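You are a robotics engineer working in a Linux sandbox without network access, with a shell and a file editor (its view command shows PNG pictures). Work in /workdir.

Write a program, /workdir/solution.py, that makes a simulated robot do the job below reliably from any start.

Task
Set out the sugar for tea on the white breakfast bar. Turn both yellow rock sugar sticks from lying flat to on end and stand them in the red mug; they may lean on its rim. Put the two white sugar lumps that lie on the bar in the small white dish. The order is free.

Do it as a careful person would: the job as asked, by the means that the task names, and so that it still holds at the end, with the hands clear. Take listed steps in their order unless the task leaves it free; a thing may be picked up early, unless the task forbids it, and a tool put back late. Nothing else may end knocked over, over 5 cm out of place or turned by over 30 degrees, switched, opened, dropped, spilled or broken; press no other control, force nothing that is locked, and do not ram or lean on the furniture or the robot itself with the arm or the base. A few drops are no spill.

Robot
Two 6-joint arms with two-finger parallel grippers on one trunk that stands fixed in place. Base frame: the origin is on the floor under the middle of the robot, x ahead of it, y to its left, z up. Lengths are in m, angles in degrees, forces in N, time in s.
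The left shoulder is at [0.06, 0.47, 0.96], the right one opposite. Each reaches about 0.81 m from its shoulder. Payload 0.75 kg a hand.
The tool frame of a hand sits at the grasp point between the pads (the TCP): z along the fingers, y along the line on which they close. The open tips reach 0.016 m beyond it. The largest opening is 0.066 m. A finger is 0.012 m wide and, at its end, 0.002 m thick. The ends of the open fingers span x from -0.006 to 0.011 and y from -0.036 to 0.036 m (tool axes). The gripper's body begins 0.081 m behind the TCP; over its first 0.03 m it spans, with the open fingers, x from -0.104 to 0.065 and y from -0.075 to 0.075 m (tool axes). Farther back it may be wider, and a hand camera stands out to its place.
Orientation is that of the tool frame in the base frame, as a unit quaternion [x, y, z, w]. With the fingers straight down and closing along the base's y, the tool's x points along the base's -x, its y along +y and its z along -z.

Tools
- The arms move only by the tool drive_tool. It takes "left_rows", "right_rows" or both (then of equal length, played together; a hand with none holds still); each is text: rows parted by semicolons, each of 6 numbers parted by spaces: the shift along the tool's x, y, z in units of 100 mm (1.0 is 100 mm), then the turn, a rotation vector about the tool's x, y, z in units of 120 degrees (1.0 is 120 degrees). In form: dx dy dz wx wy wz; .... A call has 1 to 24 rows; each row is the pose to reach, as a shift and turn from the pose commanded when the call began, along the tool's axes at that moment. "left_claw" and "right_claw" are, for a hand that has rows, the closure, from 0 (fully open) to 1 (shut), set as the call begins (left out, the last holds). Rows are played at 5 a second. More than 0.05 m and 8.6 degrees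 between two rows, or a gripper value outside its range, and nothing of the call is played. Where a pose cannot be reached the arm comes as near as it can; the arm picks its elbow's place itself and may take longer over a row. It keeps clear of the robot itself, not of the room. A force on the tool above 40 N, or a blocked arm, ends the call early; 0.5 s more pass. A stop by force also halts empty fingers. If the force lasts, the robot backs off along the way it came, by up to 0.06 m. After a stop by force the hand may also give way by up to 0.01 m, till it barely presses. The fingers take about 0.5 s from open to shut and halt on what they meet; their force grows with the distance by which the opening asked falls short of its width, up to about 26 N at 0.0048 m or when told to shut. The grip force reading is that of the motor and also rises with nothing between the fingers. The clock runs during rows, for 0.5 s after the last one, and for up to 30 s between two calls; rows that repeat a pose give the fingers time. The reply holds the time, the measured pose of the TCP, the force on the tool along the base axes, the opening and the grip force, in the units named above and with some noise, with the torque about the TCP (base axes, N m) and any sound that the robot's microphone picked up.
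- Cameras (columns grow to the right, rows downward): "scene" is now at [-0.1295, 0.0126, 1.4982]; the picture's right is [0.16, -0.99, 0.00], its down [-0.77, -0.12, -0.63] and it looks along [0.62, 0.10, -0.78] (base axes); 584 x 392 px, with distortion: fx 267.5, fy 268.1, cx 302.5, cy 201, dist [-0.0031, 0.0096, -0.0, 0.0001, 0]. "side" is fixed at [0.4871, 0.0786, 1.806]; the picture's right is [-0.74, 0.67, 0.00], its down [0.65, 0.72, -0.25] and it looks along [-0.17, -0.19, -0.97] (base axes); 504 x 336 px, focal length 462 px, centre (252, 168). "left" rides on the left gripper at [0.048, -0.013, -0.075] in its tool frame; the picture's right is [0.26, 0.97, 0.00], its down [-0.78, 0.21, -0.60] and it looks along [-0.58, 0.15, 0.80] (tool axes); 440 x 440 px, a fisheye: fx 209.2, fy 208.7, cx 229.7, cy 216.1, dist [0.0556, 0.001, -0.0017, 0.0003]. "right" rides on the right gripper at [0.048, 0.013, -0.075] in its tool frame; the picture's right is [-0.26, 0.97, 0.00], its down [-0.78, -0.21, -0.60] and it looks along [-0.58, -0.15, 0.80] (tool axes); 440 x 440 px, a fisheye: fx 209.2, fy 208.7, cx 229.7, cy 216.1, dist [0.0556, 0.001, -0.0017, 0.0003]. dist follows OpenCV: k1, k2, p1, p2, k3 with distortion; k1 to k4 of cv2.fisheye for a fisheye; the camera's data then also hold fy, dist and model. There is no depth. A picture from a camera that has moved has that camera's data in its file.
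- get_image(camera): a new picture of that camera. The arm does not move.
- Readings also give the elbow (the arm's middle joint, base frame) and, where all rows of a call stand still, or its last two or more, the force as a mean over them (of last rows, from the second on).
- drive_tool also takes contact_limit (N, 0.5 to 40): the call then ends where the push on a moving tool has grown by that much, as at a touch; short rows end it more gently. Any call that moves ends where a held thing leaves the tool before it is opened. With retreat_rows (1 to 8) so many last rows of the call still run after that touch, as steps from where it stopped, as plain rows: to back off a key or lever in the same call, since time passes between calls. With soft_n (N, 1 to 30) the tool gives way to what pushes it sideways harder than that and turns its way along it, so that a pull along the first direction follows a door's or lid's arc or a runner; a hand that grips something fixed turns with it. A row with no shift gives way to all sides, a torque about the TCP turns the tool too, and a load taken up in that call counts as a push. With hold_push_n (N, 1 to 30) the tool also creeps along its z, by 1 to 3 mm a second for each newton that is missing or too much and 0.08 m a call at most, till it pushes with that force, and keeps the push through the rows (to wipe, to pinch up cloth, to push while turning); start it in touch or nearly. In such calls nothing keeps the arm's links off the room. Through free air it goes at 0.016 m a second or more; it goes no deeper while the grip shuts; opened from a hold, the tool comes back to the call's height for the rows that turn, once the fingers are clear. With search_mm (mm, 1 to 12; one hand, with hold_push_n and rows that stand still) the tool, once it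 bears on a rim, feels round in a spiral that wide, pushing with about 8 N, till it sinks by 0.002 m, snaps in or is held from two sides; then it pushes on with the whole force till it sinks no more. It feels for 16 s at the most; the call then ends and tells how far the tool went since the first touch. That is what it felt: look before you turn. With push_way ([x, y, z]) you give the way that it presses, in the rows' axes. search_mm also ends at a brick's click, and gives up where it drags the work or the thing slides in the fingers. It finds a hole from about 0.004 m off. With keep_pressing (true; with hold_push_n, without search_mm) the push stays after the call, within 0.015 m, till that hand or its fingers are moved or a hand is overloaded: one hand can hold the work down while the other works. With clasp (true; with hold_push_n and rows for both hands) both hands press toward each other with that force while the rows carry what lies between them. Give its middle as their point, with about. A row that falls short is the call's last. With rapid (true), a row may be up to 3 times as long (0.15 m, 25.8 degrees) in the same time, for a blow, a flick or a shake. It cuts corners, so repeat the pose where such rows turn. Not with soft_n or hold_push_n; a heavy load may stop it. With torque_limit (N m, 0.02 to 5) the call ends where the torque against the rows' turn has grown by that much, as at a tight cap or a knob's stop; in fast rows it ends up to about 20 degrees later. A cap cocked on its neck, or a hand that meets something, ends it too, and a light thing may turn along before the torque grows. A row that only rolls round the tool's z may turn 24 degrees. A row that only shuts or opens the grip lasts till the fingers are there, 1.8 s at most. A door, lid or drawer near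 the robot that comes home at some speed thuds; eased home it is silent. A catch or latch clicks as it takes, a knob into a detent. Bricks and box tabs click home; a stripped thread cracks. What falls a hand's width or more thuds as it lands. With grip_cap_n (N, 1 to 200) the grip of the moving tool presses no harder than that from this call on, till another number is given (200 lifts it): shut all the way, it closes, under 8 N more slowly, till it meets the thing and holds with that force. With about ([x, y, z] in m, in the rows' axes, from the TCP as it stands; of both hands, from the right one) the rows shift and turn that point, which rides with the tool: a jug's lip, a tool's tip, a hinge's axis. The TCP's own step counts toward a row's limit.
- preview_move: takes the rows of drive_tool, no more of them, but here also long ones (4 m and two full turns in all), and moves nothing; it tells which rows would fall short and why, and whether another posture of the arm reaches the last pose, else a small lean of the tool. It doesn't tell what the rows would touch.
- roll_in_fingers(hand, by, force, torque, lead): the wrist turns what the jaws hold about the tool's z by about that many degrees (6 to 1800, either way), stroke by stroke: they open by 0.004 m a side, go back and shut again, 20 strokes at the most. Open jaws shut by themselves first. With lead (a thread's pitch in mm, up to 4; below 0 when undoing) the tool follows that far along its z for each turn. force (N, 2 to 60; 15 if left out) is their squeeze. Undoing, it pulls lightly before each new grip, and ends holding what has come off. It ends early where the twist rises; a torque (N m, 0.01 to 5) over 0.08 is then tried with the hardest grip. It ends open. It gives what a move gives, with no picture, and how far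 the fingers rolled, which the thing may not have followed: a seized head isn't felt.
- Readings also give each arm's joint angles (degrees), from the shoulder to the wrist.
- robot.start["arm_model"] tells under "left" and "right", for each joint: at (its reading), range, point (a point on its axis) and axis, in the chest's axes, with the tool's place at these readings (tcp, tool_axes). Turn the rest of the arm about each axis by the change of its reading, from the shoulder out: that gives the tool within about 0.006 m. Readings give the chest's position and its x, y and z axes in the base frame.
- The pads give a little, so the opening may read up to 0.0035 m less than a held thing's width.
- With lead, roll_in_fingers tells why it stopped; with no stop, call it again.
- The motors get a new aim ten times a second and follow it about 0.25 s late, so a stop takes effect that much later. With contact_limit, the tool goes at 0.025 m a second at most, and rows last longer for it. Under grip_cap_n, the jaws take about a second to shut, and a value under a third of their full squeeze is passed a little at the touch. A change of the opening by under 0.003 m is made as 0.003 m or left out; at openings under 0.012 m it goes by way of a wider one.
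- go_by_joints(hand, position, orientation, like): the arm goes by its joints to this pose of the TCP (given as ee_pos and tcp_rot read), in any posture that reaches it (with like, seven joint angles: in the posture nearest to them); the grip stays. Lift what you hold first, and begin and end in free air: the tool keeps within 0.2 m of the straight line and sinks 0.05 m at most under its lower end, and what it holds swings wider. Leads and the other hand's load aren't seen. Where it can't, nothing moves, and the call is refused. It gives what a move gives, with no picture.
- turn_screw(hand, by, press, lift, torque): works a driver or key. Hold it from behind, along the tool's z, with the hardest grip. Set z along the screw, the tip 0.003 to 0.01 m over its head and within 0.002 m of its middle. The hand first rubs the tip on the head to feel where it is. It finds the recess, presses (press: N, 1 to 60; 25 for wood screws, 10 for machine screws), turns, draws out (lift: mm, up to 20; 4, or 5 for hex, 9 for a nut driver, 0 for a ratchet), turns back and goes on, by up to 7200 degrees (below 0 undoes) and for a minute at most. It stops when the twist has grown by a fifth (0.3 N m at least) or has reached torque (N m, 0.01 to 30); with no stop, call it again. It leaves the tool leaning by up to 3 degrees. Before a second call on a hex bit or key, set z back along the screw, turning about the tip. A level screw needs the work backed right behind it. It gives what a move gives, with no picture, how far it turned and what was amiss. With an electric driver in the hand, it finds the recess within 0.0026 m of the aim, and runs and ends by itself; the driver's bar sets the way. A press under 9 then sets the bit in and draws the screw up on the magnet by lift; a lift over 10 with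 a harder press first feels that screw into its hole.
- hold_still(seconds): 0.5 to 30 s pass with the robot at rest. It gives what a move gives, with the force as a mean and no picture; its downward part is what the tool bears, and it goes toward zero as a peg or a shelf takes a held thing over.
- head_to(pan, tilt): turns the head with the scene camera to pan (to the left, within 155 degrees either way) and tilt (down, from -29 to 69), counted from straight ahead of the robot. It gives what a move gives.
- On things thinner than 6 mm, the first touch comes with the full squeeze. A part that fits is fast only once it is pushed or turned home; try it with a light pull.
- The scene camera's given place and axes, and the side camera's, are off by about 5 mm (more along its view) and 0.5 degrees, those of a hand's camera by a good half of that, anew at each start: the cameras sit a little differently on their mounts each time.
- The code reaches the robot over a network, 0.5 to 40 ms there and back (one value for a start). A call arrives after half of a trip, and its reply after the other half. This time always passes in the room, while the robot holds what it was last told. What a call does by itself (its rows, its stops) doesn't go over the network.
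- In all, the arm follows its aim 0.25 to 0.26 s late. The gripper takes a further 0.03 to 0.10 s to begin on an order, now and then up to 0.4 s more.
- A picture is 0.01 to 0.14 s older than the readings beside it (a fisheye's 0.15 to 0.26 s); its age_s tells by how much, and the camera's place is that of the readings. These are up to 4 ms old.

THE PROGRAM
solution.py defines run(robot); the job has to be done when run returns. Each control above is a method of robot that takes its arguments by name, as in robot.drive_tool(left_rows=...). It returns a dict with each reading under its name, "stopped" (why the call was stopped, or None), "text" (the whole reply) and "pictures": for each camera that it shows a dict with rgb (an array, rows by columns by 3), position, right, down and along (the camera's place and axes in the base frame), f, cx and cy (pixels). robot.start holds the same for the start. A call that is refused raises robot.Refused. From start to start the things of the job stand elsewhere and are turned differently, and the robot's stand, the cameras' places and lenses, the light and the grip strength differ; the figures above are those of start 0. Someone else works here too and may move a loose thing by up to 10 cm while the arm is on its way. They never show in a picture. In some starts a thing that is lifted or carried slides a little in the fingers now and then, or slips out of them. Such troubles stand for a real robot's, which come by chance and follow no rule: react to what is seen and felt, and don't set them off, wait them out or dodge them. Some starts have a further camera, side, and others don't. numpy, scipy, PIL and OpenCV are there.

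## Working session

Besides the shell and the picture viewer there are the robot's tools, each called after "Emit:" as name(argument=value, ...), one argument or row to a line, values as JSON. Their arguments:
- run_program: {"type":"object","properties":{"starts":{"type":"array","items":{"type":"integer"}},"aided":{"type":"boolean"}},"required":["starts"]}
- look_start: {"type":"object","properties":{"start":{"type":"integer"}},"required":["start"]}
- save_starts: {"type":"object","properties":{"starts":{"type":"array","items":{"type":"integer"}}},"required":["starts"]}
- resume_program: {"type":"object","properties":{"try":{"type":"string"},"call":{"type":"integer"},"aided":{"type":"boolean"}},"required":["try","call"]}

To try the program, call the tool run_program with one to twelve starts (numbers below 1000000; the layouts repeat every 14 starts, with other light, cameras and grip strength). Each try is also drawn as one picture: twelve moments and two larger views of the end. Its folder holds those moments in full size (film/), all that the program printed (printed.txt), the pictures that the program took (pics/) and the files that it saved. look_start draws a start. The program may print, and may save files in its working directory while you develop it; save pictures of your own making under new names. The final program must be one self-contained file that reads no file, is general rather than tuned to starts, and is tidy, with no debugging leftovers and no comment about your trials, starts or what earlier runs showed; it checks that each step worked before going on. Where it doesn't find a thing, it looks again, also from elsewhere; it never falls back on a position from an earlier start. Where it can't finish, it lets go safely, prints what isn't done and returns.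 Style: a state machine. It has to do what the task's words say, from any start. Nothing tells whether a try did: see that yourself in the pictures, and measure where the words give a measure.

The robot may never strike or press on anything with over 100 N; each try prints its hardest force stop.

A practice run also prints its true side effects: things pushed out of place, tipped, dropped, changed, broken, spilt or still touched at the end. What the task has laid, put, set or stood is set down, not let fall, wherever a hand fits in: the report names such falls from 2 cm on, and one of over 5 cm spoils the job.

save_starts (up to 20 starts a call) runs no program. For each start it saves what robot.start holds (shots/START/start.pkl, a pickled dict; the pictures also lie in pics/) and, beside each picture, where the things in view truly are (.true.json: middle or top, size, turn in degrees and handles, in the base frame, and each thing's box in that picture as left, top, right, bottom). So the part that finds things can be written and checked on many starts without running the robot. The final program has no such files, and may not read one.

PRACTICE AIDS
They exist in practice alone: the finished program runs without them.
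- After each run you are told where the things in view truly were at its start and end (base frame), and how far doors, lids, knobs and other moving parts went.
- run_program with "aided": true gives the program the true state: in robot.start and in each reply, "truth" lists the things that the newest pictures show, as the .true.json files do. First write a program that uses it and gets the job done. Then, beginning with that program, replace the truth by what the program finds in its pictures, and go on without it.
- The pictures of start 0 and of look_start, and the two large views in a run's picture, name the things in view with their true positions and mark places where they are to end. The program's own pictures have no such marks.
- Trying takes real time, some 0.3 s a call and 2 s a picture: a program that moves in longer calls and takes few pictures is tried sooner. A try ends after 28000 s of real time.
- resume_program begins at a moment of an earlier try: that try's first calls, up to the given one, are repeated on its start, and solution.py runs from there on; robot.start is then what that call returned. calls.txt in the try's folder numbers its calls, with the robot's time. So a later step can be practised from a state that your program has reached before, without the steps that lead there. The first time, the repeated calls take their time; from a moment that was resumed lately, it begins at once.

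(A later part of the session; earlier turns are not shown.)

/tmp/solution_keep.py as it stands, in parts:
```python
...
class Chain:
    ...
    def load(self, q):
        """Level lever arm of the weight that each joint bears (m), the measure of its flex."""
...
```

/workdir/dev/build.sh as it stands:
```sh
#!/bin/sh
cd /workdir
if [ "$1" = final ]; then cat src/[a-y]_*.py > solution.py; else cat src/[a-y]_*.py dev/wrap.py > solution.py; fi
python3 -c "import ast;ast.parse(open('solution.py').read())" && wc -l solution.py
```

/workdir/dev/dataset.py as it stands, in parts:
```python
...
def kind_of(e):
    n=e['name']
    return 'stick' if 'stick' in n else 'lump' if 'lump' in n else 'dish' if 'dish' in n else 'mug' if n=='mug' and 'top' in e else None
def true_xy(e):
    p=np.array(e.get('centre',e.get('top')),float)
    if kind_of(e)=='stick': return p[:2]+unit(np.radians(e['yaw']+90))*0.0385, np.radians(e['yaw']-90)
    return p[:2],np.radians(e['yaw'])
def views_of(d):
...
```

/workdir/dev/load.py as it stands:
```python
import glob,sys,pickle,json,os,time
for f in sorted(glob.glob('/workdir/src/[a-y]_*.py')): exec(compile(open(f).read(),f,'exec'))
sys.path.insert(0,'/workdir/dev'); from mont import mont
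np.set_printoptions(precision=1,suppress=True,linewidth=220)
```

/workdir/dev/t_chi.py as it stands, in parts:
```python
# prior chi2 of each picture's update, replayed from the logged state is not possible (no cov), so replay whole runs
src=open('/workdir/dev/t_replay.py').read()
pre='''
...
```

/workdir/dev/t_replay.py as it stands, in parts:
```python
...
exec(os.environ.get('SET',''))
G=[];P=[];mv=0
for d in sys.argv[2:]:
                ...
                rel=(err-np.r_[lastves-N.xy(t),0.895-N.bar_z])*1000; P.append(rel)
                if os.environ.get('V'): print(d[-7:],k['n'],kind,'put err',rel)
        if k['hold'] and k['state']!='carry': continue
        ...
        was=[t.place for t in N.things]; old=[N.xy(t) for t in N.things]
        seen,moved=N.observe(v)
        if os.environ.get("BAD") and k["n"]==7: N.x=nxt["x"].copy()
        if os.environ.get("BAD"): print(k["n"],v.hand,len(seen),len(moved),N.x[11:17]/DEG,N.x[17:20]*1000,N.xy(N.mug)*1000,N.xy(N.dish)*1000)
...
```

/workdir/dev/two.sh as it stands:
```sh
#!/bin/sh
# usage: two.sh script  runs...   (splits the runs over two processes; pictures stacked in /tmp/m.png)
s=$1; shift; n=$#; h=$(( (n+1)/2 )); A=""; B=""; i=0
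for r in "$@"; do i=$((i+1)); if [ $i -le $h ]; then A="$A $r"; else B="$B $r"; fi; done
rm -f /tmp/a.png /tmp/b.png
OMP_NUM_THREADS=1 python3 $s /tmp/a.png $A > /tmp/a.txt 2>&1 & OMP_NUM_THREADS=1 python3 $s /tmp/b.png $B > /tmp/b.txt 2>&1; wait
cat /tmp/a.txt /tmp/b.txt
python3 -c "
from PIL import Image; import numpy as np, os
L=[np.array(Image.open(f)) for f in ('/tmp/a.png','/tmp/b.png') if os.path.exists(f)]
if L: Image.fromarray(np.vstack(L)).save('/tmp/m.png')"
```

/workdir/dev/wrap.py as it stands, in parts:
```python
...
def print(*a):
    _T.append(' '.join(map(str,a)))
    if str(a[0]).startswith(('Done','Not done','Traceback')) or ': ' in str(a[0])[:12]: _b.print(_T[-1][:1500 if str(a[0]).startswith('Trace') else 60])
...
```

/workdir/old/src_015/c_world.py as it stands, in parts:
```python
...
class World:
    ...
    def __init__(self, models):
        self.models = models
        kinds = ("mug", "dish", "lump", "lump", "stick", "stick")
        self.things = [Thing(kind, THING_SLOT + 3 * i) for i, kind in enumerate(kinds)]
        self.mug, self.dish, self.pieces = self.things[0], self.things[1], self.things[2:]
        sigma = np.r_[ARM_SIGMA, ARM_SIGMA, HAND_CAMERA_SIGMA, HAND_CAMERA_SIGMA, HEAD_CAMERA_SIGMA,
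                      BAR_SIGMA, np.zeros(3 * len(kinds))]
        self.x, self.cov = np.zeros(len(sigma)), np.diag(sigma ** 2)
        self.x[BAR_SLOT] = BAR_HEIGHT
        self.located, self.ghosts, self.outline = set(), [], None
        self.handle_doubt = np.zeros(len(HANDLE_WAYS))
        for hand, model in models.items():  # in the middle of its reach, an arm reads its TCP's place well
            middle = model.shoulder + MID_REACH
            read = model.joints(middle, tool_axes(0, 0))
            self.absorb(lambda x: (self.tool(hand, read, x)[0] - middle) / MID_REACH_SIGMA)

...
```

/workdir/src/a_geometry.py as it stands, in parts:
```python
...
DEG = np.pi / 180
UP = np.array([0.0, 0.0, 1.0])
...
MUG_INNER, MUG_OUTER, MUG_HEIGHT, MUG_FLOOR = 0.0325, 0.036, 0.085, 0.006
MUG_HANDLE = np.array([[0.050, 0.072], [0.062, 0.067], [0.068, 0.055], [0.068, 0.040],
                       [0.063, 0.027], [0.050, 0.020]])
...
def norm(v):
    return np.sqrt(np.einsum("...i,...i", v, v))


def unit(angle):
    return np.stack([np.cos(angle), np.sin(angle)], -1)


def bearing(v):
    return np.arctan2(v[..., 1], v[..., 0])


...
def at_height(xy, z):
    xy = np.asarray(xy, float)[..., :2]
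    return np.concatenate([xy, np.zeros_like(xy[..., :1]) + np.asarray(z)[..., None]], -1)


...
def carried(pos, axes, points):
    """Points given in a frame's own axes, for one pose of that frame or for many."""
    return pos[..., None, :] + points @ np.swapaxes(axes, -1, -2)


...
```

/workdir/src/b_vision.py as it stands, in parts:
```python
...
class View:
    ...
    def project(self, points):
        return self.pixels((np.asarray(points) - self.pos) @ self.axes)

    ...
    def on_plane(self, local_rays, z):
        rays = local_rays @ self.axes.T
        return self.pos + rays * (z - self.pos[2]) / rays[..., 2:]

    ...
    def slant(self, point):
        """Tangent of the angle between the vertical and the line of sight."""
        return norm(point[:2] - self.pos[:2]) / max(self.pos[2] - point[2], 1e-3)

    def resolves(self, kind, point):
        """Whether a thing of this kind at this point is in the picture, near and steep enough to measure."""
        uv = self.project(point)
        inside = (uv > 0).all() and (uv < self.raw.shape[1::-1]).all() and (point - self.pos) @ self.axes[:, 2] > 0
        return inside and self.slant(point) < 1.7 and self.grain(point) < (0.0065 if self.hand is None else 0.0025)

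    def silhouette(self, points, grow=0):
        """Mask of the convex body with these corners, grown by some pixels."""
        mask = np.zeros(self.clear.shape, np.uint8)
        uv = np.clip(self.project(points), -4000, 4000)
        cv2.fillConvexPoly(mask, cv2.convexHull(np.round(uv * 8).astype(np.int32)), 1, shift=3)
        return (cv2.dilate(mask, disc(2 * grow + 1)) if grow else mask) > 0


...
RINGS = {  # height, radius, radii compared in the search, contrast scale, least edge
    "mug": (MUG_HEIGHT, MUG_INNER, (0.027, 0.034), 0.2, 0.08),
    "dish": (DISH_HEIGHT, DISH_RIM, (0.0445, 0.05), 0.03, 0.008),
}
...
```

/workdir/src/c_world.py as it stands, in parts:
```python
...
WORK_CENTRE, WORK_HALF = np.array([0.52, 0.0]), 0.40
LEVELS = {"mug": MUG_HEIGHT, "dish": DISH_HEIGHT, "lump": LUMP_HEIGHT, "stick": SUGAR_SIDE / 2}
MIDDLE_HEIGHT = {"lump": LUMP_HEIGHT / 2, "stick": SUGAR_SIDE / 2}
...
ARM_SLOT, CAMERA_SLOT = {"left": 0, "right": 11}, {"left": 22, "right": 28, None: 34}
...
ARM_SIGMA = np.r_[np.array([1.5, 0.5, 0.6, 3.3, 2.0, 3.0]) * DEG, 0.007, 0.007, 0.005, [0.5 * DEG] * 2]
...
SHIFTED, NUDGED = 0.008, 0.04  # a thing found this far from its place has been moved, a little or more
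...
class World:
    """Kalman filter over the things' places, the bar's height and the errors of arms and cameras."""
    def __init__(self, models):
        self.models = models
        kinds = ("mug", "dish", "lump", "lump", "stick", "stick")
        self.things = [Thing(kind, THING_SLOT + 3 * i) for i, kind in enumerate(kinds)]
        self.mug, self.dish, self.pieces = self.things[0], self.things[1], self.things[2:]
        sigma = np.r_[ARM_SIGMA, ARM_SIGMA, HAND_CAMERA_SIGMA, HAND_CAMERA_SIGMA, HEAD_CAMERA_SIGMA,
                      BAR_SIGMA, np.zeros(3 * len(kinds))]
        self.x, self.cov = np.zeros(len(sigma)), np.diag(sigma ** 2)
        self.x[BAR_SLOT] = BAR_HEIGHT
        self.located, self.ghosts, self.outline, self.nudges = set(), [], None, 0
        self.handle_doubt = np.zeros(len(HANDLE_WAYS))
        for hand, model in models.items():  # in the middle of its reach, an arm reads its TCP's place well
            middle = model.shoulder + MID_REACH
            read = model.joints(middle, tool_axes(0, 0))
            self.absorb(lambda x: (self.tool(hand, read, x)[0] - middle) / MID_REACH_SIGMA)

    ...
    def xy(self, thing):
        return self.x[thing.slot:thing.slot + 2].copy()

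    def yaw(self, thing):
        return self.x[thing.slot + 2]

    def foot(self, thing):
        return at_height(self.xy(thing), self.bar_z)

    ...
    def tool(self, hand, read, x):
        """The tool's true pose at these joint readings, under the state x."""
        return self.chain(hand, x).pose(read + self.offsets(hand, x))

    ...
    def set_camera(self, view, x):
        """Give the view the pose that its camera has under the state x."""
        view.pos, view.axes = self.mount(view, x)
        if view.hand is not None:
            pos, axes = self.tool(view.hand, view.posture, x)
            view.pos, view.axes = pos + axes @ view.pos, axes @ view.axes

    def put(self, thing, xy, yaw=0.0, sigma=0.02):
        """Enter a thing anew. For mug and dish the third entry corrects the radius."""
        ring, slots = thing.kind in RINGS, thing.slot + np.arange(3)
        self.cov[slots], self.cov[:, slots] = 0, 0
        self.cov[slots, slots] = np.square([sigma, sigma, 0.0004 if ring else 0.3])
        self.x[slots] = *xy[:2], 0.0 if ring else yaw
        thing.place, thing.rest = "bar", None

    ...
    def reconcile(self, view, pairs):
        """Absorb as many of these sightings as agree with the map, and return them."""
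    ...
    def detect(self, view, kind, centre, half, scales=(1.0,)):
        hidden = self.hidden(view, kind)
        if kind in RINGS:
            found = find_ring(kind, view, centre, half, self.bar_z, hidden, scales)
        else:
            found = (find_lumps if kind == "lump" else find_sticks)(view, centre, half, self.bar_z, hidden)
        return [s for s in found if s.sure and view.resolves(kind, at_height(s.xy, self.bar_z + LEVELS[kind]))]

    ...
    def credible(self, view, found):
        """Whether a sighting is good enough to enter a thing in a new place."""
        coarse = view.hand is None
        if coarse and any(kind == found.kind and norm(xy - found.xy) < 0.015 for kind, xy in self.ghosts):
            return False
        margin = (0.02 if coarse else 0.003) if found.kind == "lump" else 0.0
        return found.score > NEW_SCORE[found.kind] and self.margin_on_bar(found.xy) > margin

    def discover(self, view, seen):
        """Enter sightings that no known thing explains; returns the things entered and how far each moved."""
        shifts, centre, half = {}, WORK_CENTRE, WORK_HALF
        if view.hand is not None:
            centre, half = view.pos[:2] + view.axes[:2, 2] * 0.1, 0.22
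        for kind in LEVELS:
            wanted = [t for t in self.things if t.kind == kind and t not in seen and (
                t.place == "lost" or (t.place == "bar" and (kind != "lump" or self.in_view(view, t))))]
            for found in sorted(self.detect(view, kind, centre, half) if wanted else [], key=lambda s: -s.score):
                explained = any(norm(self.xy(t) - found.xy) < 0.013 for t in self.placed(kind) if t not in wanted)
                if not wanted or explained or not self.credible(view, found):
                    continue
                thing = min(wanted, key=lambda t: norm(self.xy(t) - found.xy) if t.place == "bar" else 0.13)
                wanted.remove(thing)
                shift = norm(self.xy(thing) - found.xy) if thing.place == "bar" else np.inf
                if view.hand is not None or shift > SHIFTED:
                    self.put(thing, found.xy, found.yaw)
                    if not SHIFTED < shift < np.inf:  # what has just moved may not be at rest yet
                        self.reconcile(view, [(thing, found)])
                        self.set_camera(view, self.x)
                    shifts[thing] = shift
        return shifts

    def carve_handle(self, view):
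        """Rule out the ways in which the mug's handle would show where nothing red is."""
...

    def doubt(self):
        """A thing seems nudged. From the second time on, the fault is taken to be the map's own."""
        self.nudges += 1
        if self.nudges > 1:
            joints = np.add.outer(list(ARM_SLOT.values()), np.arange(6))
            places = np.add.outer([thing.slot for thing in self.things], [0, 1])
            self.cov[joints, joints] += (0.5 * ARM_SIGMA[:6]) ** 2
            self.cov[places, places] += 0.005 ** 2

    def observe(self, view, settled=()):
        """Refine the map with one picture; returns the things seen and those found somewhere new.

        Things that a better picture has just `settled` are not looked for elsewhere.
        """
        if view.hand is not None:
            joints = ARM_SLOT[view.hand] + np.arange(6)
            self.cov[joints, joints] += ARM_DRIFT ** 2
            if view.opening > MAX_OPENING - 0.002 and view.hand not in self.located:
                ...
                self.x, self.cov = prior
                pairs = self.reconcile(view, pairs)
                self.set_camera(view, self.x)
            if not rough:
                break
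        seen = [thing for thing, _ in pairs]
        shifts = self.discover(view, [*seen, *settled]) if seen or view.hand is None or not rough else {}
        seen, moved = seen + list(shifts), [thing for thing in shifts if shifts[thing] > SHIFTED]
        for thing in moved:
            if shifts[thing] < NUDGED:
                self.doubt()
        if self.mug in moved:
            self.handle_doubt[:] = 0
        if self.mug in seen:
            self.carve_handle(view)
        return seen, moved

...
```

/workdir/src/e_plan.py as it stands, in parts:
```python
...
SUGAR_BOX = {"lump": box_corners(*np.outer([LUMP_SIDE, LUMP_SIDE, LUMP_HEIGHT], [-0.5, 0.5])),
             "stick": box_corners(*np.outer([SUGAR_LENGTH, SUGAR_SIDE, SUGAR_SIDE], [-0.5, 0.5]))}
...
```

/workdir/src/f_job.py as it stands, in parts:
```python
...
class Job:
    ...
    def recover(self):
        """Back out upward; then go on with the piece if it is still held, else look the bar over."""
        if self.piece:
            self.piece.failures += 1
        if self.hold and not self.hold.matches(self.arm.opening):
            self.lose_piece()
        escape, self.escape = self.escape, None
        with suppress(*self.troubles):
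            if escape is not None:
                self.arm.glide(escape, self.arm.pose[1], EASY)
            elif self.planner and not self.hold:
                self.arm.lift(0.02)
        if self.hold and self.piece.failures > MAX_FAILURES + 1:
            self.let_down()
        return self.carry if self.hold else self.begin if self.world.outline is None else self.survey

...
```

```bash
cd /workdir && python3 - <<'EOF'
p='dev/t_replay.py'; s=open(p).read()
s=s.replace('''        seen,moved=N.observe(v)
''','''        if os.environ.get('DOUBT') and v.hand and k['state']==os.environ['DOUBT']: N.doubt(); N.doubt()
        SU.clear(); seen,moved=N.observe(v)
        if os.environ.get('VV') and v.hand:
            a=ARM_SLOT[v.hand]; E=[(t.kind[0],(min([true_xy(e)[0] for e in truth if kind_of(e)==t.kind],key=lambda p:norm(p-N.xy(t)))-N.xy(t))*1000) for t in seen if any(kind_of(e)==t.kind for e in truth)]
            print(k['n'],k['state'][:4],v.hand[0],np.array(SU),N.x[a:a+6]/DEG,N.x[a+6:a+9]*1000,'%.1f'%(N.bar_z*1000-895),*['%s%s'%e for e in E])
''')
s=s.replace('''G=[];P=[];mv=0''','''SU=[]; _up=World.updated
def _u(self,m):
    r=_up(self,m); SU.append(r[0]); return r
World.updated=_u
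G=[];P=[];mv=0''')
open(p,'w').write(s)
EOF
export OMP_NUM_THREADS=1; VV=1 V=1 python3 dev/t_replay.py x runs/018_start219 | cut -c1-200
```

```text
7 insp l [2.  1.9 2. ] [ 0.   0.1 -0.   1.5  1.   1. ] [2.1 3.9 1.1] -0.2 d[3.7 4. ]
9 insp l [6.4 6.1] [-0.9 -0.1 -0.1  2.4  2.1 -0.3] [ 5.2 -0.   1.2] -0.4 d[0.7 1.2] l[2.3 0.5] l[1.1 0.1]
11 gras l [0.6] [-1.1 -0.1 -0.2  2.5  2.2 -0.6] [ 5.3 -0.9  0.7] -0.4 l[ 1.6 -0.3]
16 gras l [12.5] [-0.8 -0.1  0.2  2.3  1.8 -0.2] [5.5 0.1 0.7] -0.3 l[2.  0.2]
22 carr l [0.4] [-0.9 -0.1  0.2  2.3  1.7 -0.2] [ 5.4 -0.   1.5] -0.4 d[-0.   1.2]
tart219 30 lump put err [ 2.3 -1.2  1.3]
34 conf l [0.6] [-0.8 -0.1  0.3  2.3  1.6 -0.2] [5.3 0.4 2.3] -0.5 d[0.5 1.3]
38 insp l [1.5] [-0.8  0.   0.2  2.3  1.6 -0.2] [4.8 0.6 2.8] -0.7 d[0.7 1.6] l[1.4 0.3]
40 gras l [2.5] [-0.8  0.   0.   2.3  1.7 -0.2] [4.8 0.6 2.2] -0.7 l[ 2.  -0.1]
47 gras l [3.2] [-0.8  0.   0.2  2.3  1.6 -0.2] [4.9 0.7 2.7] -0.6 l[1.8 0.4]
53 carr l [0.8] [-0.8  0.   0.2  2.3  1.6 -0.1] [5.  0.7 3. ] -0.7 d[0.9 1.4]
tart219 64 lump put err [ 0.5 -0.5  1.8]
68 conf l [0.4] [-0.7 -0.   0.2  2.3  1.6 -0.1] [5.  0.9 3. ] -0.7 d[1.3 1.5]
72 insp r [0.7 4.1 3.9] [-1.   0.1  0.   2.5 -0.6  3.7] [-0.9 -0.5 -0.2] -0.4 m[2.6 3.7]
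74 insp r [3.4 3.3] [-1.   0.   0.1  2.8 -0.5  4. ] [-1.  -1.5  0.3] -0.5 s[0.1 1.2] s[2.5 2.6]
76 gras r [] [-1.   0.   0.1  2.8 -0.5  4. ] [-1.  -1.5  0.3] -0.5 s[ -7. -11.]
tart219 76 right moved stick bar [-35.8 -59.4] 
78 insp r [4.3 3.6] [-0.9  0.  -0.1  2.4 -0.5  4. ] [-2.  -0.4 -0.6] -0.3 s[ 0.4 -1.5] s[0.9 1.9]
80 gras r [4.3] [-1.   0.   0.3  3.  -1.   4. ] [-1.7 -2.4  0.4] -0.3 s[-0.1 -1.1]
90 insp r [2.6] [-0.9 -0.   0.5  2.9 -1.1  3.7] [-1.5 -2.5  0.7] -0.2 s[1.2 0.7]
92 gras r [0.3] [-0.9 -0.   0.6  2.9 -1.1  3.7] [-1.4 -2.3  0.7] -0.2 s[0.8 0.8]
102 insp r [0.7] [-0.8  0.   0.6  2.7 -1.2  3.7] [-1.6 -2.   1.1] -0.2 s[0.4 1. ]
104 gras r [] [-0.8  0.   0.6  2.7 -1.2  3.7] [-1.6 -2.   1.1] -0.2
114 insp r [0.3] [-0.8 -0.   0.6  2.6 -1.2  3.6] [-1.5 -1.8  1.1] -0.2 s[0.2 1.1]
116 gras r [] [-0.8 -0.   0.6  2.6 -1.2  3.6] [-1.5 -1.8  1.1] -0.2
126 insp r [1.5] [-0.8  0.   0.5  2.8 -1.1  3.5] [-1.5 -2.1  1.2] -0.3 s[-0.2 -0.4] s[0.3 1. ]
128 gras r [1.3] [-0.8 -0.   0.5  2.9 -1.2  3.5] [-1.6 -2.3  0.3] -0.2 s[-0.3 -0.6]
138 insp r [0.3] [-0.8 -0.   0.5  2.8 -1.2  3.5] [-1.5 -2.2  0.3] -0.2 s[0.5 0.8]
140 gras r [] [-0.8 -0.   0.5  2.8 -1.2  3.5] [-1.5 -2.2  0.3] -0.2
150 insp r [1.5] [-0.8 -0.   0.5  2.9 -1.2  3.6] [-1.7 -2.4  0.5] -0.2 s[-0.1 -0.7] s[0.5 0.7]
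152 gras r [0.2] [-0.8 -0.   0.5  2.9 -1.2  3.6] [-1.8 -2.4  0.6] -0.2 s[-0.1 -0.7]
162 insp r [0.6] [-0.9 -0.   0.5  2.9 -1.1  3.5] [-1.4 -2.2  0.4] -0.2 s[0.5 0.8]
164 gras r [] [-0.9 -0.   0.5  2.9 -1.1  3.5] [-1.4 -2.2  0.4] -0.2
172 gras r [0.7] [-0.8  0.   0.5  2.9 -1.1  3.5] [-1.6 -2.2  0.5] -0.2 s[0.6 0.7]
179 insp r [5.1] [-0.8  0.   0.5  2.9 -1.3  3.3] [-2.  -2.4  1. ] -0.3 s[ 0.2 -0.8] s[ 2.2 -8.7]
181 gras r [4.4] [-0.7 -0.   0.5  2.9 -1.3  3.2] [-1.8 -2.5  0.6] -0.2 s[ 0.5 -0.7] s[ 2.2 -8.6]
191 insp r [2.7] [-0.7 -0.   0.5  2.9 -1.2  3.1] [-1.9 -2.6  0.4] -0.2 s[ 0.7 -0.7] s[ 2.1 -8.3]
193 gras r [0.4] [-0.7 -0.   0.5  2.9 -1.2  3. ] [-1.9 -2.6  0.5] -0.2 s[ 0.7 -0.6]
206 insp r [10.4] [-0.7 -0.1  0.6  3.  -1.2  3.2] [-1.3 -2.2  0.5] -0.2 s[ 2.1 -7.5]
208 gras r [5.7] [-0.7 -0.   0.7  3.  -1.3  3.3] [-1.3 -2.3  0.5] -0.2 s[ 2.2 -7.3]
216 gras r [] [-0.7 -0.   0.7  3.  -1.3  3.3] [-1.3 -2.3  0.5] -0.2
238 insp r [1.6] [-0.7 -0.   0.6  3.  -1.2  3.3] [-1.4 -2.3  0.4] -0.2 s[ 0.9 -0.4] s[ 1.  -0.1]
240 gras r [7.3] [-0.7  0.1  0.7  3.1 -1.5  3.3] [-2.3 -3.4  2.6] -0.4 s[ 0.2 -1.1]
248 gras r [] [-0.7  0.1  0.7  3.1 -1.5  3.3] [-2.3 -3.4  2.6] -0.4
255 insp r [4.9] [-0.7  0.1  0.7  2.9 -1.5  3.4] [-2.5 -3.6  2.8] -0.5 s[ 0.9 -0.5]
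257 gras r [2.1] [-0.7  0.2  0.5  2.9 -1.5  3.4] [-3.1 -4.   2.8] -0.5 s[ 1.  -0.7]
265 gras r [0.5] [-0.7  0.1  0.6  2.9 -1.5  3.4] [-2.9 -3.8  2.4] -0.4 s[ 0.9 -0.6]
271 carr r [7.1] [-0.6 -0.   0.5  3.1 -1.3  3.3] [-2.5 -4.   1.1] -0.2 m[5.  0.9]
tart219 285 stick put err [-5.3 -3.8  4.9]
289 conf r [10.6] [-0.7 -0.   0.4  3.  -1.1  3.1] [-1.6 -3.3  1.7] -0.4 m[5.6 1.2]
295 insp r [3.  1.5] [-0.7  0.   0.5  3.  -1.1  3.1] [-1.4 -2.9  1.7] -0.4 s[2.6 1.9] m[10.8  1.9]
297 gras r [2.5] [-0.7  0.   0.5  3.  -1.1  3.1] [-1.5 -2.8  1.7] -0.4 s[1.9 1.4]
305 gras r [] [-0.7  0.   0.5  3.  -1.1  3.1] [-1.5 -2.8  1.7] -0.4
312 carr r [6.] [-0.7  0.1  0.4  2.9 -1.   3.1] [-1.9 -3.   1.2] -0.4 m[8.8 0.6]
tart219 330 stick put err [-7.7 -2.6  5.4]
334 conf r [6.2] [-0.7  0.1  0.3  2.9 -0.8  3.2] [-1.8 -2.9  1.4] -0.5 m[7.3 1.4]
339 conf l [0.4] [-0.5 -0.   0.3  2.3  1.8 -0.2] [4.4 0.3 2.8] -0.6 d[4.8 3. ]
runs/018_start219 bar -0.6 radii [-0.5  0.1]
grasp y,z mean [1.9 3. ] rms [3.2 3.7] max [5.9 7. ] | put mean [-2.5 -2.   3.3] rms [4.8 2.4 3.8] max [7.7 3.8 5.4] moved 1
```

```bash
cd /workdir && python3 - <<'EOF'
p='dev/t_replay.py'; s=open(p).read()
s=s.replace('''                if os.environ.get('V'): print(d[-7:],k['n'],kind,'put err',rel)''','''                way=unit(bearing(N.xy(t)-lastcam[:2])); PK.append((kind,N.foot(t)[0],lastslant,rel[:2]@way,rel[1]*way[0]-rel[0]*way[1],rel[2]))
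                if os.environ.get('V'): print(d[-7:],k['n'],kind,'put err',rel,'slant %.2f along %.1f'%PK[-1][2:4])''')
s=s.replace('''        SU.clear(); seen''','''        if v.hand and k['state']=='carry':
            N.set_camera(v,N.x); t=N.dish if k['piece']<4 else N.mug; lastcam=v.pos.copy(); lastslant=v.slant(N.foot(t)+UP*LEVELS[t.kind])
        SU.clear(); seen''')
s=s.replace('G=[];P=[];mv=0','G=[];P=[];mv=0;PK=[]')
s+='''for kind in ('lump','stick'):
    A=np.array([e[1:] for e in PK if e[0]==kind])
    if len(A)>3: print(kind,len(A),'along,across,z mean',A[:,2:].mean(0),'sd',A[:,2:].std(0),'max',np.abs(A[:,2:]).max(0),'slope with slant',np.polyfit(A[:,1],A[:,2],1),'with x',np.polyfit(A[:,0]-.6,A[:,2],1))
'''
open(p,'w').write(s)
EOF
export OMP_NUM_THREADS=1; V=1 dev/two.sh dev/t_replay.py runs/018_start* runs/017_start4 runs/015_start* runs/014_start* runs/013_start* | grep -v 'lump put' | cut -c1-200
```

```text
_start1 44 stick put err [-11.5  -4.3   4. ] slant 1.12 along -12.3
_start1 180 stick put err [-8.3  1.   2.4] slant 1.17 along -6.2
runs/018_start1 bar 0.2 radii [-0.8  0.2]
tart211 146 stick put err [-3.7 -1.1 -0.1] slant 1.16 along -3.9
tart211 214 stick put err [-3.2 -0.5 -1.1] slant 1.62 along -3.2
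runs/018_start211 bar -1.1 radii [-0.2  0.3]
tart212 110 stick put err [-2.3 -3.2  3.1] slant 0.89 along -3.7
tart212 149 stick put err [-1.8 -0.9 -4.3] slant 1.62 along -1.9
runs/018_start212 bar -0.3 radii [-0.2  0.3]
tart213 102 stick put err [-0.5 -1.7  1.4] slant 0.92 along 0.1
tart213 166 stick put err [-1.7 -0.9  1.9] slant 1.05 along -1.9
runs/018_start213 bar 0.4 radii [0.1 0.4]
tart219 76 right moved stick bar [-35.8 -59.4] 
tart219 285 stick put err [-5.3 -3.8  4.9] slant 1.65 along -6.5
tart219 330 stick put err [-7.7 -2.6  5.4] slant 1.60 along -8.1
runs/018_start219 bar -0.6 radii [-0.5  0.1]
tart220 70 stick put err [ 2.1 -0.1  1.3] slant 0.67 along 2.0
tart220 166 stick put err [-0.1 -0.2 -1.7] slant 1.70 along 0.1
runs/018_start220 bar 0.1 radii [0.  0.2]
tart222 106 stick put err [0.6 0.2 1. ] slant 1.24 along 0.5
tart222 146 stick put err [-2.6 -3.2 -0.8] slant 1.45 along -4.1
runs/018_start222 bar -0.8 radii [-0.2 -0.1]
_start4 98 stick put err [ 0.5  0.5 -0.9] slant 1.74 along 0.6
_start4 134 stick put err [-2.4 -0.6 -0.2] slant 1.23 along -2.3
runs/017_start4 bar 0.6 radii [0.1 0.1]
_start0 138 stick put err [ 2.4 -2.1 -0.8] slant 0.86 along 2.8
_start0 175 stick put err [ 1.6 -0.7 -2.8] slant 0.98 along 1.0
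runs/015_start0 bar -0.3 radii [0.2 0.3]
_start1 78 stick put err [-7.2 -3.2  3.5] slant 1.13 along -7.9
_start1 252 stick put err [-2.2 -2.1  3.2] slant 1.16 along -2.9
runs/015_start1 bar -0.3 radii [0.2 0.1]
_start2 8 left moved stick bar [-77.6  78.5] 
_start2 111 stick put err [-1.8 -0.6  2.4] slant 0.85 along -1.9
_start2 191 stick put err [-2.1  0.1  2.7] slant 0.94 along -2.0
runs/015_start2 bar -0.3 radii [-0.2  0.4]
_start3 105 stick put err [-0.2 -2.7  1.3] slant 0.98 along -1.2
_start3 186 stick put err [-1.  -1.9 -0. ] slant 1.16 along -1.7
runs/015_start3 bar -0.7 radii [-0.2  0.2]
grasp y,z mean [-0.1  0.8] rms [1.2 1.7] max [5.9 7. ] | put mean [-1.2 -0.8  0.9] rms [3.  1.6 2.2] max [11.5  4.3  5.4] moved 2
lump 24 along,across,z mean [-0.1  0.1  0.8] sd [1.4 0.6 1.4] max [3.1 1.7 3.8] slope with slant [-1.1  1.1] with x [-5.9 -0.1]
stick 24 along,across,z mean [-2.7 -0.3  1.1] sd [3.5 1.4 2.4] max [12.3  5.6  5.4] slope with slant [-2.7  0.6] with x [-44.5  -2.1]
runs/015_start4 bar -0.3 radii [0.4 0.2]
_start5 101 stick put err [ 0.3  0.9 -0.4] slant 0.94 along 0.6
_start5 138 stick put err [-0.6 -0.8 -0.1] slant 1.02 along -1.0
runs/015_start5 bar 0.8 radii [-0.1  0. ]
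_start6 79 right moved stick bar [87.9 30. ] 
_start6 136 stick put err [-1.  -0.5  1.4] slant 1.04 along -1.1
_start6 175 stick put err [-0.5 -0.5 -0.7] slant 1.50 along -0.6
runs/015_start6 bar -0.2 radii [0.  0.3]
start10 76 stick put err [-1.8 -0.1  1.7] slant 0.98 along -1.7
start10 162 stick put err [-1.3  0.4 -1.5] slant 1.70 along -1.1
runs/014_start10 bar 0.5 radii [0.3 0.4]
start11 104 stick put err [-2.  -0.8  0.1] slant 0.70 along -1.7
start11 144 stick put err [-1.5  1.   2.6] slant 0.72 along -1.7
runs/014_start11 bar 0.5 radii [-0.2 -0.1]
start12 138 stick put err [-3.2 -1.8  1.9] slant 1.37 along -3.6
start12 188 stick put err [-2.2 -1.2  0.1] slant 1.61 along -2.4
runs/014_start12 bar -0.7 radii [-0.1  0.1]
start13 76 right moved stick bar [42.2  4.8] 
start13 107 stick put err [-0.7  0.5  0.5] slant 0.85 along -0.8
start13 146 stick put err [-0.5 -2.4 -2. ] slant 1.69 along 0.7
runs/014_start13 bar -0.6 radii [-0.  0.]
_start8 99 stick put err [-0.   0.4  0.9] slant 0.78 along -0.3
_start8 154 stick put err [-1.1  0.5  2.9] slant 0.59 along -1.1
runs/014_start8 bar 0.2 radii [0.1 0.5]
_start9 107 stick put err [-2.6 -2.1 -1.5] slant 1.65 along -3.4
_start9 144 stick put err [-3.9 -1.4  1.6] slant 1.42 along -4.1
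runs/014_start9 bar 0.0 radii [-0.5  0.3]
_start6 177 stick put err [ 1.   0.3 -1. ] slant 1.69 along 0.3
_start6 220 right moved stick bar [ 88.8 -18.6] 
_start6 276 stick put err [0.1 0.7 0.7] slant 0.88 along 0.1
runs/013_start6 bar -0.9 radii [0.3 0.3]
_start7 116 stick put err [-0.4  2.8  1.2] slant 0.92 along -0.3
_start7 227 stick put err [-2.9  0.1 -2. ] slant 0.79 along -2.3
runs/013_start7 bar -0.8 radii [0.4 0.1]
grasp y,z mean [-0.2  0.8] rms [1.  1.5] max [2.7 4.2] | put mean [-0.6 -0.1  0.6] rms [1.5 1.1 1.8] max [3.9 2.8 4.3] moved 3
lump 21 along,across,z mean [0.3 0.2 0.8] sd [1.4 0.7 1.8] max [2.9 1.4 4.3] slope with slant [-2.2  2.3] with x [3.4 0.6]
stick 20 along,across,z mean [-1.3 -0.   0.3] sd [1.3 1.1 1.4] max [4.1 2.8 2.9] slope with slant [-0.5 -0.7] with x [-15.4  -2.1]
```

```bash
cd /workdir && python3 - <<'EOF'
p='src/c_world.py'; s=open(p).read()
s=s.replace('''                    if not SHIFTED < shift < np.inf:  # what has just moved may not be at rest yet
                        self.reconcile(view, [(thing, found)])
                        self.set_camera(view, self.x)
                    shifts[thing] = shift
''','''                    self.reconcile(view, [(thing, found)])
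                    self.set_camera(view, self.x)
                    if shift < np.inf:  # it may not be at rest yet, so it is no landmark till it is seen again
                        self.put(thing, self.xy(thing), self.yaw(thing), np.clip(shift, 0.003, 0.02))
                    shifts[thing] = shift
''')
old=s[s.index('    def doubt(self):'):s.index('    def observe(self')]
new='''    def doubt(self):
        """Something was not where the map has it: let the next pictures count for more."""
        arms, places = np.arange(2 * len(ARM_SIGMA)), np.add.outer([thing.slot for thing in self.things], [0, 1])
        self.cov[arms, arms] += (0.4 * np.tile(ARM_SIGMA, 2)) ** 2
        self.cov[places, places] += 0.003 ** 2

'''
s=s.replace(old,new)
s=s.replace('''        for thing in moved:
            if shifts[thing] < NUDGED:
                self.doubt()
''','''        if any(shifts[thing] < NUDGED for thing in moved):
            self.doubt()
''')
s=s.replace("self.located, self.ghosts, self.outline, self.nudges = set(), [], None, 0","self.located, self.ghosts, self.outline = set(), [], None")
open(p,'w').write(s)
p='dev/t_replay.py'; s=open(p).read()
s=s.replace("N.doubt(); N.doubt()","N.doubt()")
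open(p,'w').write(s)
EOF
export OMP_NUM_THREADS=1; R="runs/018_start* runs/017_start4 runs/015_start* runs/014_start* runs/013_start*"; dev/two.sh dev/t_replay.py $R | cut -c1-200; echo; DOUBT=carry dev/two.sh dev/t_replay.py $R | cut -c1-200
```

```text
grasp y,z mean [-0.1  0.8] rms [1.2 1.7] max [5.9 7.1] | put mean [-1.2 -0.8  1. ] rms [3.  1.6 2.2] max [11.5  4.3  5.8] moved 2
lump 24 along,across,z mean [-0.1  0.1  0.8] sd [1.4 0.6 1.4] max [3.1 1.7 3.8] slope with slant [-1.1  1.1] with x [-6.2 -0.1]
stick 24 along,across,z mean [-2.6 -0.3  1.2] sd [3.4 1.5 2.4] max [12.3  5.6  5.8] slope with slant [-2.3  0.2] with x [-43.6  -2. ]
grasp y,z mean [-0.2  0.8] rms [1.  1.4] max [2.8 4.2] | put mean [-0.6 -0.1  0.6] rms [1.5 1.1 1.8] max [3.9 2.8 4.3] moved 3
lump 21 along,across,z mean [0.3 0.2 0.8] sd [1.4 0.7 1.8] max [2.9 1.6 4.3] slope with slant [-2.2  2.3] with x [3.4 0.6]
stick 20 along,across,z mean [-1.3 -0.   0.3] sd [1.3 1.1 1.4] max [4.1 2.9 2.9] slope with slant [-0.5 -0.7] with x [-15.4  -2.1]
Still running in the background as job /tmp/bash_jobs.1000/18c535643f70 (pid 7038).
```

```bash
cat /tmp/bash_jobs.1000/18c535643f70/stdout /tmp/bash_jobs.1000/18c535643f70/stderr
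```

```text
grasp y,z mean [-0.1  0.8] rms [1.2 1.7] max [5.9 7.1] | put mean [-1.2 -0.8  1. ] rms [3.  1.6 2.2] max [11.5  4.3  5.8] moved 2
lump 24 along,across,z mean [-0.1  0.1  0.8] sd [1.4 0.6 1.4] max [3.1 1.7 3.8] slope with slant [-1.1  1.1] with x [-6.2 -0.1]
stick 24 along,across,z mean [-2.6 -0.3  1.2] sd [3.4 1.5 2.4] max [12.3  5.6  5.8] slope with slant [-2.3  0.2] with x [-43.6  -2. ]
grasp y,z mean [-0.2  0.8] rms [1.  1.4] max [2.8 4.2] | put mean [-0.6 -0.1  0.6] rms [1.5 1.1 1.8] max [3.9 2.8 4.3] moved 3
lump 21 along,across,z mean [0.3 0.2 0.8] sd [1.4 0.7 1.8] max [2.9 1.6 4.3] slope with slant [-2.2  2.3] with x [3.4 0.6]
stick 20 along,across,z mean [-1.3 -0.   0.3] sd [1.3 1.1 1.4] max [4.1 2.9 2.9] slope with slant [-0.5 -0.7] with x [-15.4  -2.1]

grasp y,z mean [-0.1  1.1] rms [1.3 2. ] max [5.9 7.1] | put mean [-2.8 -1.2  2.2] rms [5.1 3.  3.9] max [13.2  9.   8.8] moved 5
lump 24 along,across,z mean [-0.1  0.4  0.1] sd [1.3 1.1 1.4] max [2.5 3.6 3.2] slope with slant [-0.3  0.2] with x [-2.8 -0.2]
stick 24 along,across,z mean [-6.3 -0.1  4.2] sd [4.8 2.1 3.3] max [14.1  3.8  8.8] slope with slant [-2.8 -2.8] with x [-58.1  -5.5]
grasp y,z mean [-0.1  1.2] rms [1. 2.] max [3.  4.2] | put mean [-1.1 -0.4  1.2] rms [2.4 2.3 2.6] max [6.9 7.4 6. ] moved 3
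lump 21 along,across,z mean [0.1 0.2 0. ] sd [1.5 1.1 1.9] max [3.2 2.9 4.1] slope with slant [-2.6  2.5] with x [1.2 0.2]
stick 20 along,across,z mean [-3.3  0.3  2.4] sd [2.5 1.3 2. ] max [10.1  2.8  6. ] slope with slant [-1.3 -1.8] with x [-12.4  -4. ]
```

```bash
cd /workdir && cat > dev/t_ring.py <<'EOF'
# the mug's rim as measured in each hand picture, against the truth; the camera is corrected by the load's true place
src=open('/workdir/dev/dataset.py').read().split("if __name__")[0]; exec(src)
out=[]
for d in sys.argv[2:]:
  V=list(views_of(d)); 
  for W,v,k,nxt,truth,way,arms in views_of(d):
    if not v.hand: continue
    T=[true_xy(e)[0] for e in truth if kind_of(e)=='mug']
    if not T: continue
    W.x=nxt['x'].copy(); W.set_camera(v,W.x); fix=np.zeros(3)
    if k['hold']:
        pos,ax=W.tool(v.hand,v.posture,W.x); kind='lump' if k['piece']<4 else 'stick'; hp,ha,w=nxt['hold'] or k['hold']; mid=pos+ax@(hp+ha[:,0]*(0.0385 if kind=='stick' else 0))
        v.held=v.silhouette(carried(pos,ax,carried(hp,ha,SUGAR_BOX[kind]*[1.1,1.3,1.3])),2)
        c=[np.array(e['centre']) for e in truth if kind_of(e)==kind]
        if not c: continue
        fix=min(c,key=lambda p:norm(p-mid))-mid
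        if norm(fix)>0.012: continue
    if not v.resolves('mug',at_height(T[0],0.98)): continue
    f=[s for s in W.detect(v,'mug',T[0],0.02) if norm(s.xy-T[0])<0.02]
    if not f: continue
    v.pos=v.pos+fix; P=v.on_plane(f[0].outline,0.98)[:,:2]-T[0]; a=bearing(P)-bearing(T[0]-v.pos[:2])
    A=np.c_[np.ones(len(a)),np.cos(a),np.sin(a),np.cos(2*a)]
    c=np.linalg.lstsq(np.r_[A,[[0,0,0,0.3]]],np.r_[norm(P)-MUG_INNER,0],rcond=None)[0]*1000
    uv=v.project(at_height(T[0],0.98))
    out.append((d[5:],k['n'],k['state'],bool(k['hold']),v.slant(at_height(T[0],0.98)),f[0].grain*1000,norm(uv-v.centre),len(a),*c,v.pos[2]-0.98,T[0][0]))
pickle.dump(out,open(sys.argv[1][:-4]+'.pkl','wb'))
EOF
export OMP_NUM_THREADS=1; R="runs/018_start1 runs/018_start21[123] runs/018_start22* runs/017_start4 runs/015_start[0-356] runs/014_start* runs/013_start*"; time dev/two.sh dev/t_ring.py $R; python3 - <<'EOF'
import pickle,numpy as np
np.set_printoptions(precision=2,suppress=True,linewidth=200)
L=pickle.load(open('/tmp/a.pkl','rb'))+pickle.load(open('/tmp/b.pkl','rb'))
for held in (True,False):
    A=np.array([e[4:] for e in L if e[3]==held])
    print('held',held,len(A),'  slant grain offcentre n | radius along across ellip | height x')
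    for lo,hi in ((0,.5),(.5,.8),(.8,1.1),(1.1,1.4),(1.4,1.8)):
        B=A[(A[:,0]>=lo)&(A[:,0]<hi)]
        if len(B): print(len(B),B.mean(0),'sd',B[:,4:8].std(0))
EOF
```

```text
held True 55   slant grain offcentre n | radius along across ellip | height x
8 [  0.71   0.87 157.11  28.12   0.34  -0.44   0.58  -0.27   0.15   0.54] sd [0.38 0.85 1.07 0.18]
25 [  0.93   0.88 153.76  29.64   0.48  -0.2    0.43  -0.32   0.13   0.56] sd [0.43 2.17 1.06 0.27]
10 [  1.22   1.14 139.48  33.1    0.08  -3.82   0.31   0.3    0.13   0.64] sd [0.74 3.69 0.69 0.64]
12 [  1.59   1.13 124.71  33.25   0.4   -2.49   0.71   0.02   0.1    0.62] sd [0.84 2.39 1.16 0.4 ]
held False 93   slant grain offcentre n | radius along across ellip | height x
26 [  0.41   0.75 145.49  30.42   0.2   -0.95   0.41  -0.05   0.15   0.52] sd [0.39 1.07 1.28 0.1 ]
16 [  0.72   0.99 133.97  32.12  -0.12  -2.21  -0.36  -0.18   0.17   0.57] sd [0.46 0.99 1.4  0.42]
6 [  0.92   0.98 140.19  32.67   0.14  -0.94  -0.73  -0.19   0.14   0.51] sd [0.37 1.29 1.05 0.26]
30 [  1.28   1.23 124.65  33.13  -0.3   -4.77  -0.83   0.13   0.14   0.65] sd [0.7  2.53 2.3  0.54]
15 [  1.52   1.25 154.19  33.87   0.06  -3.15   0.58  -0.06   0.12   0.59] sd [0.64 2.69 1.65 0.37]
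real	2m44.040s
user	4m44.492s
sys	0m8.576s
```

```bash
cd /workdir && export OMP_NUM_THREADS=1; R="runs/018_start1 runs/018_start21[129] runs/018_start22* runs/015_start[012] runs/014_start9 runs/014_start1[02]"; cat > /tmp/v.sh <<EOF
for p in "\$@"; do h=\${p%,*}; r=\${p#*,}; echo "== \$p"; SET="LEVELS['mug']=\$h; RINGS['mug']=(\$h,\$r)+RINGS['mug'][2:]" python3 dev/t_replay.py x $(echo $R) | cut -c1-170; done
EOF
(sh /tmp/v.sh 0.083,0.033 0.085,0.033 > /tmp/a.txt 2>&1 & sh /tmp/v.sh 0.083,0.0335 0.085,0.0325 > /tmp/b.txt 2>&1; wait); cat /tmp/a.txt /tmp/b.txt
```

```text
Still running in the background as job /tmp/bash_jobs.1000/245809888f77 (pid 7359).
```

```bash
sleep 60; cat /tmp/a.txt /tmp/b.txt
```

```text
== 0.083,0.033
grasp y,z mean [-0.1  0.9] rms [1.2 1.9] max [5.7 6.7] | put mean [-0.4 -0.5  1.2] rms [2.3 1.3 2.4] max [8.9 4.2 6.6] moved 3
lump 24 along,across,z mean [0.1 0.  0.5] sd [1.6 0.7 1.8] max [3.4 1.6 4.4] slope with slant [-2.3  2.7] with x [-10.1   0.2]
stick 24 along,across,z mean [-1.2 -0.2  1.9] sd [2.7 1.4 2.2] max [9.8 5.3 6.6] slope with slant [-2.4  1.9] with x [-20.6  -0.7]
== 0.085,0.033
== 0.083,0.0335
grasp y,z mean [-0.   0.9] rms [1.3 1.9] max [5.7 6.7] | put mean [-0.2 -0.5  1. ] rms [1.9 1.3 2.3] max [5.  3.4 6.5] moved 2
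lump 24 along,across,z mean [0.3 0.  0.4] sd [1.5 0.7 1.7] max [3.1 1.7 4.5] slope with slant [-2.   2.5] with x [-8.4  0.3]
stick 24 along,across,z mean [-0.8 -0.3  1.6] sd [2.3 1.4 2.2] max [5.8 4.8 6.5] slope with slant [-3.1  3.2] with x [-18.9  -0.3]
== 0.085,0.0325
```

```bash
cd /workdir; kill -- -$(cat /tmp/bash_jobs.1000/245809888f77/pid); export OMP_NUM_THREADS=1; (sh /tmp/v.sh 0.083,0.034 > /tmp/a.txt 2>&1 & sh /tmp/v.sh 0.082,0.034 > /tmp/b.txt 2>&1; wait); cat /tmp/a.txt /tmp/b.txt
```

```text
== 0.083,0.034
grasp y,z mean [-0.1  0.8] rms [1.3 1.8] max [5.6 6.6] | put mean [-0.1 -0.5  0.9] rms [2.  1.4 2.3] max [5.6 3.7 5.9] moved 2
lump 24 along,across,z mean [0.4 0.  0.3] sd [1.5 0.7 1.8] max [3.2 1.6 4.5] slope with slant [-2.1  2.7] with x [-9.2  0.4]
stick 24 along,across,z mean [-0.7 -0.3  1.5] sd [2.5 1.4 2.2] max [6.5 5.  5.9] slope with slant [-1.8  1.6] with x [-17.4  -0.3]
== 0.082,0.034
grasp y,z mean [-0.1  0.8] rms [1.3 1.9] max [5.6 6.4] | put mean [ 0.2 -0.3  1.1] rms [2.  1.3 2.4] max [5.5 3.9 6.3] moved 2
lump 24 along,across,z mean [0.3 0.  0.4] sd [1.7 0.6 1.8] max [3.2 1.6 4.6] slope with slant [-2.3  2.9] with x [-11.1   0.4]
stick 24 along,across,z mean [ 0.1 -0.3  1.9] sd [2.5 1.5 2.1] max [6.3 5.1 6.3] slope with slant [-2.2  2.9] with x [-13.8   0.4]bash: kill: (-7359) - No such process
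```

```bash
cd /workdir && python3 - <<'EOF'
def sub(p,*pairs):
    s=open(p).read()
    for a,b in pairs:
        assert s.count(a)==1,(p,a,s.count(a))
        s=s.replace(a,b)
    open(p,'w').write(s)
sub('src/a_geometry.py',('''MUG_HANDLE = np''','''LINING_HEIGHT, LINING_RADIUS = 0.083, 0.0335  # where the mug's white inside is seen to meet its red rim
MUG_HANDLE = np'''))
sub('src/b_vision.py',('"mug": (MUG_HEIGHT, MUG_INNER,','"mug": (LINING_HEIGHT, LINING_RADIUS,'))
sub('src/c_world.py',('LEVELS = {"mug": MUG_HEIGHT,','LEVELS = {"mug": LINING_HEIGHT,'),
 ('''if found.kind == "lump" else 0.0
''','''if found.kind == "lump" else -0.015
'''))
sub('src/f_job.py',('''        escape, self.escape = self.escape, None
        with suppress(*self.troubles):
            if escape is not None:
''','''        escape, self.escape = self.escape, None
        with suppress(*self.troubles):
            if escape is not None:
                self.world.doubt()
'''))
EOF
dev/build.sh; grep -n "LEVELS" src/*.py | cut -c1-170; cat dev/t_scene.py | head -40
```

```text
2102 solution.py
src/c_world.py:7:LEVELS = {"mug": LINING_HEIGHT, "dish": DISH_HEIGHT, "lump": LUMP_HEIGHT, "stick": SUGAR_SIDE / 2}
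src/c_world.py:98:        return self.foot(thing) + UP * LEVELS[thing.kind] / 2
src/c_world.py:102:        level = self.foot(thing) + UP * LEVELS[thing.kind]
src/c_world.py:191:            xy, third, z = x[thing.slot:thing.slot + 2], x[thing.slot + 2], x[BAR_SLOT] + LEVELS[thing.kind]
src/c_world.py:213:            return np.concatenate([view.on_plane(ray, x[BAR_SLOT] + LEVELS[t.kind])[:2] - x[t.slot:t.slot + 2]
src/c_world.py:245:        return [s for s in found if s.sure and view.resolves(kind, at_height(s.xy, self.bar_z + LEVELS[kind]))]
src/c_world.py:257:            middle = self.foot(thing) + UP * LEVELS[thing.kind]
src/c_world.py:294:        for kind in LEVELS:
src/e_plan.py:382:        others = np.array([world.foot(t) + UP * LEVELS[t.kind] for t in world.placed()]).reshape(-1, 3)
exec(open('/workdir/dev/load.py').read())
rows={k:[] for k in('mug','dish','lump','stick')}; t0=time.time(); n=0
for d in sorted(os.listdir('shots'),key=int):
    s=pickle.load(open(f'shots/{d}/start.pkl','rb')); v=View(s['pictures']['scene']); n+=1
    T=[t for t in json.load(open(f'shots/{d}/pics/000_scene.true.json'))['things'] if 'centre' in t]
    c=np.array([0.52,-0.05]); h=0.36
    F=find_ring('mug',v,c,h,.895)+find_ring('dish',v,c,h,.895)+find_lumps(v,c,h,.895)+find_sticks(v,c,h,.895); used=set()
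    for t in T:
        k=t['name'].split()[-1]; p=np.array(t['centre'][:2]); H={'mug':.085,'dish':.031,'lump':.015,'stick':.008}[k]
        if k=='mug': p=p-unit(t['yaw']*DEG)*0.0195
        if k=='stick': p=p+unit((t['yaw']+90)*DEG)*0.0385
        r={'mug':.04,'dish':.05,'lump':.018,'stick':.035}[k]; vis=Top(v,p,r,0.002,.895+H).ok.mean()
        f=[f for f in F if f.kind==k and norm(f.xy-p)<0.025]
        if f:
            f=f[0]; used.add(id(f)); bad=k=='stick' and abs(wrap(f.yaw-(t['yaw']-90)*DEG))>0.15
            if vis>0.97: rows[k].append(f.score)
            if (vis>0.97 and not f.sure) or (bad and f.sure): print(d,k,'unsure' if not f.sure else 'WRONG YAW','%.2f'%f.score,len(f.outline))
        elif vis>0.9: print(d,k,'MISSED vis %.2f'%vis)
    for f in F:
        if id(f) not in used and f.sure and (f.kind!='lump' or f.score>0.83): print(d,'false',f.kind,'%.2f'%f.score,f.sure,f.xy.round(2).tolist())
for k,r in rows.items(): print(k,len(r),np.percentile(r,[0,3,10,25,50])*100)
print((time.time()-t0)/n)
```

Emit:
run_program(
  starts=[219],
  aided=true,
)

```text
start 219: the program ran to its end; ended at 381 s after 205 calls; force stops 0; side effects: none; picture: runs/019_start219/film.png
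truly, at the start (base frame, m): rock sugar stick middle [0.512, -0.275, 0.903], turned -95.0 degrees; mug top [0.709, -0.117, 0.901], turned 59.0 degrees; rock sugar stick middle [0.458, -0.18, 0.903], turned 85.0 degrees; sugar lump middle [0.38, 0.028, 0.902], turned 39.0 degrees; ground walnut dish middle [0.55, 0.101, 0.911], turned -110.0 degrees; sugar lump middle [0.463, 0.185, 0.902], turned -142.0 degrees
truly, at the end (base frame, m): rock sugar stick middle [0.713, -0.109, 0.97], turned 133.0 degrees; mug top [0.707, -0.119, 0.901], turned 58.0 degrees; rock sugar stick middle [0.697, -0.134, 0.97], turned 104.0 degrees; sugar lump middle [0.564, 0.091, 0.906], turned 65.0 degrees; ground walnut dish middle [0.55, 0.101, 0.911], turned -110.0 degrees; sugar lump middle [0.542, 0.106, 0.906], turned -128.0 degrees
Done: both sticks stand in the mug and both lumps lie in the
```

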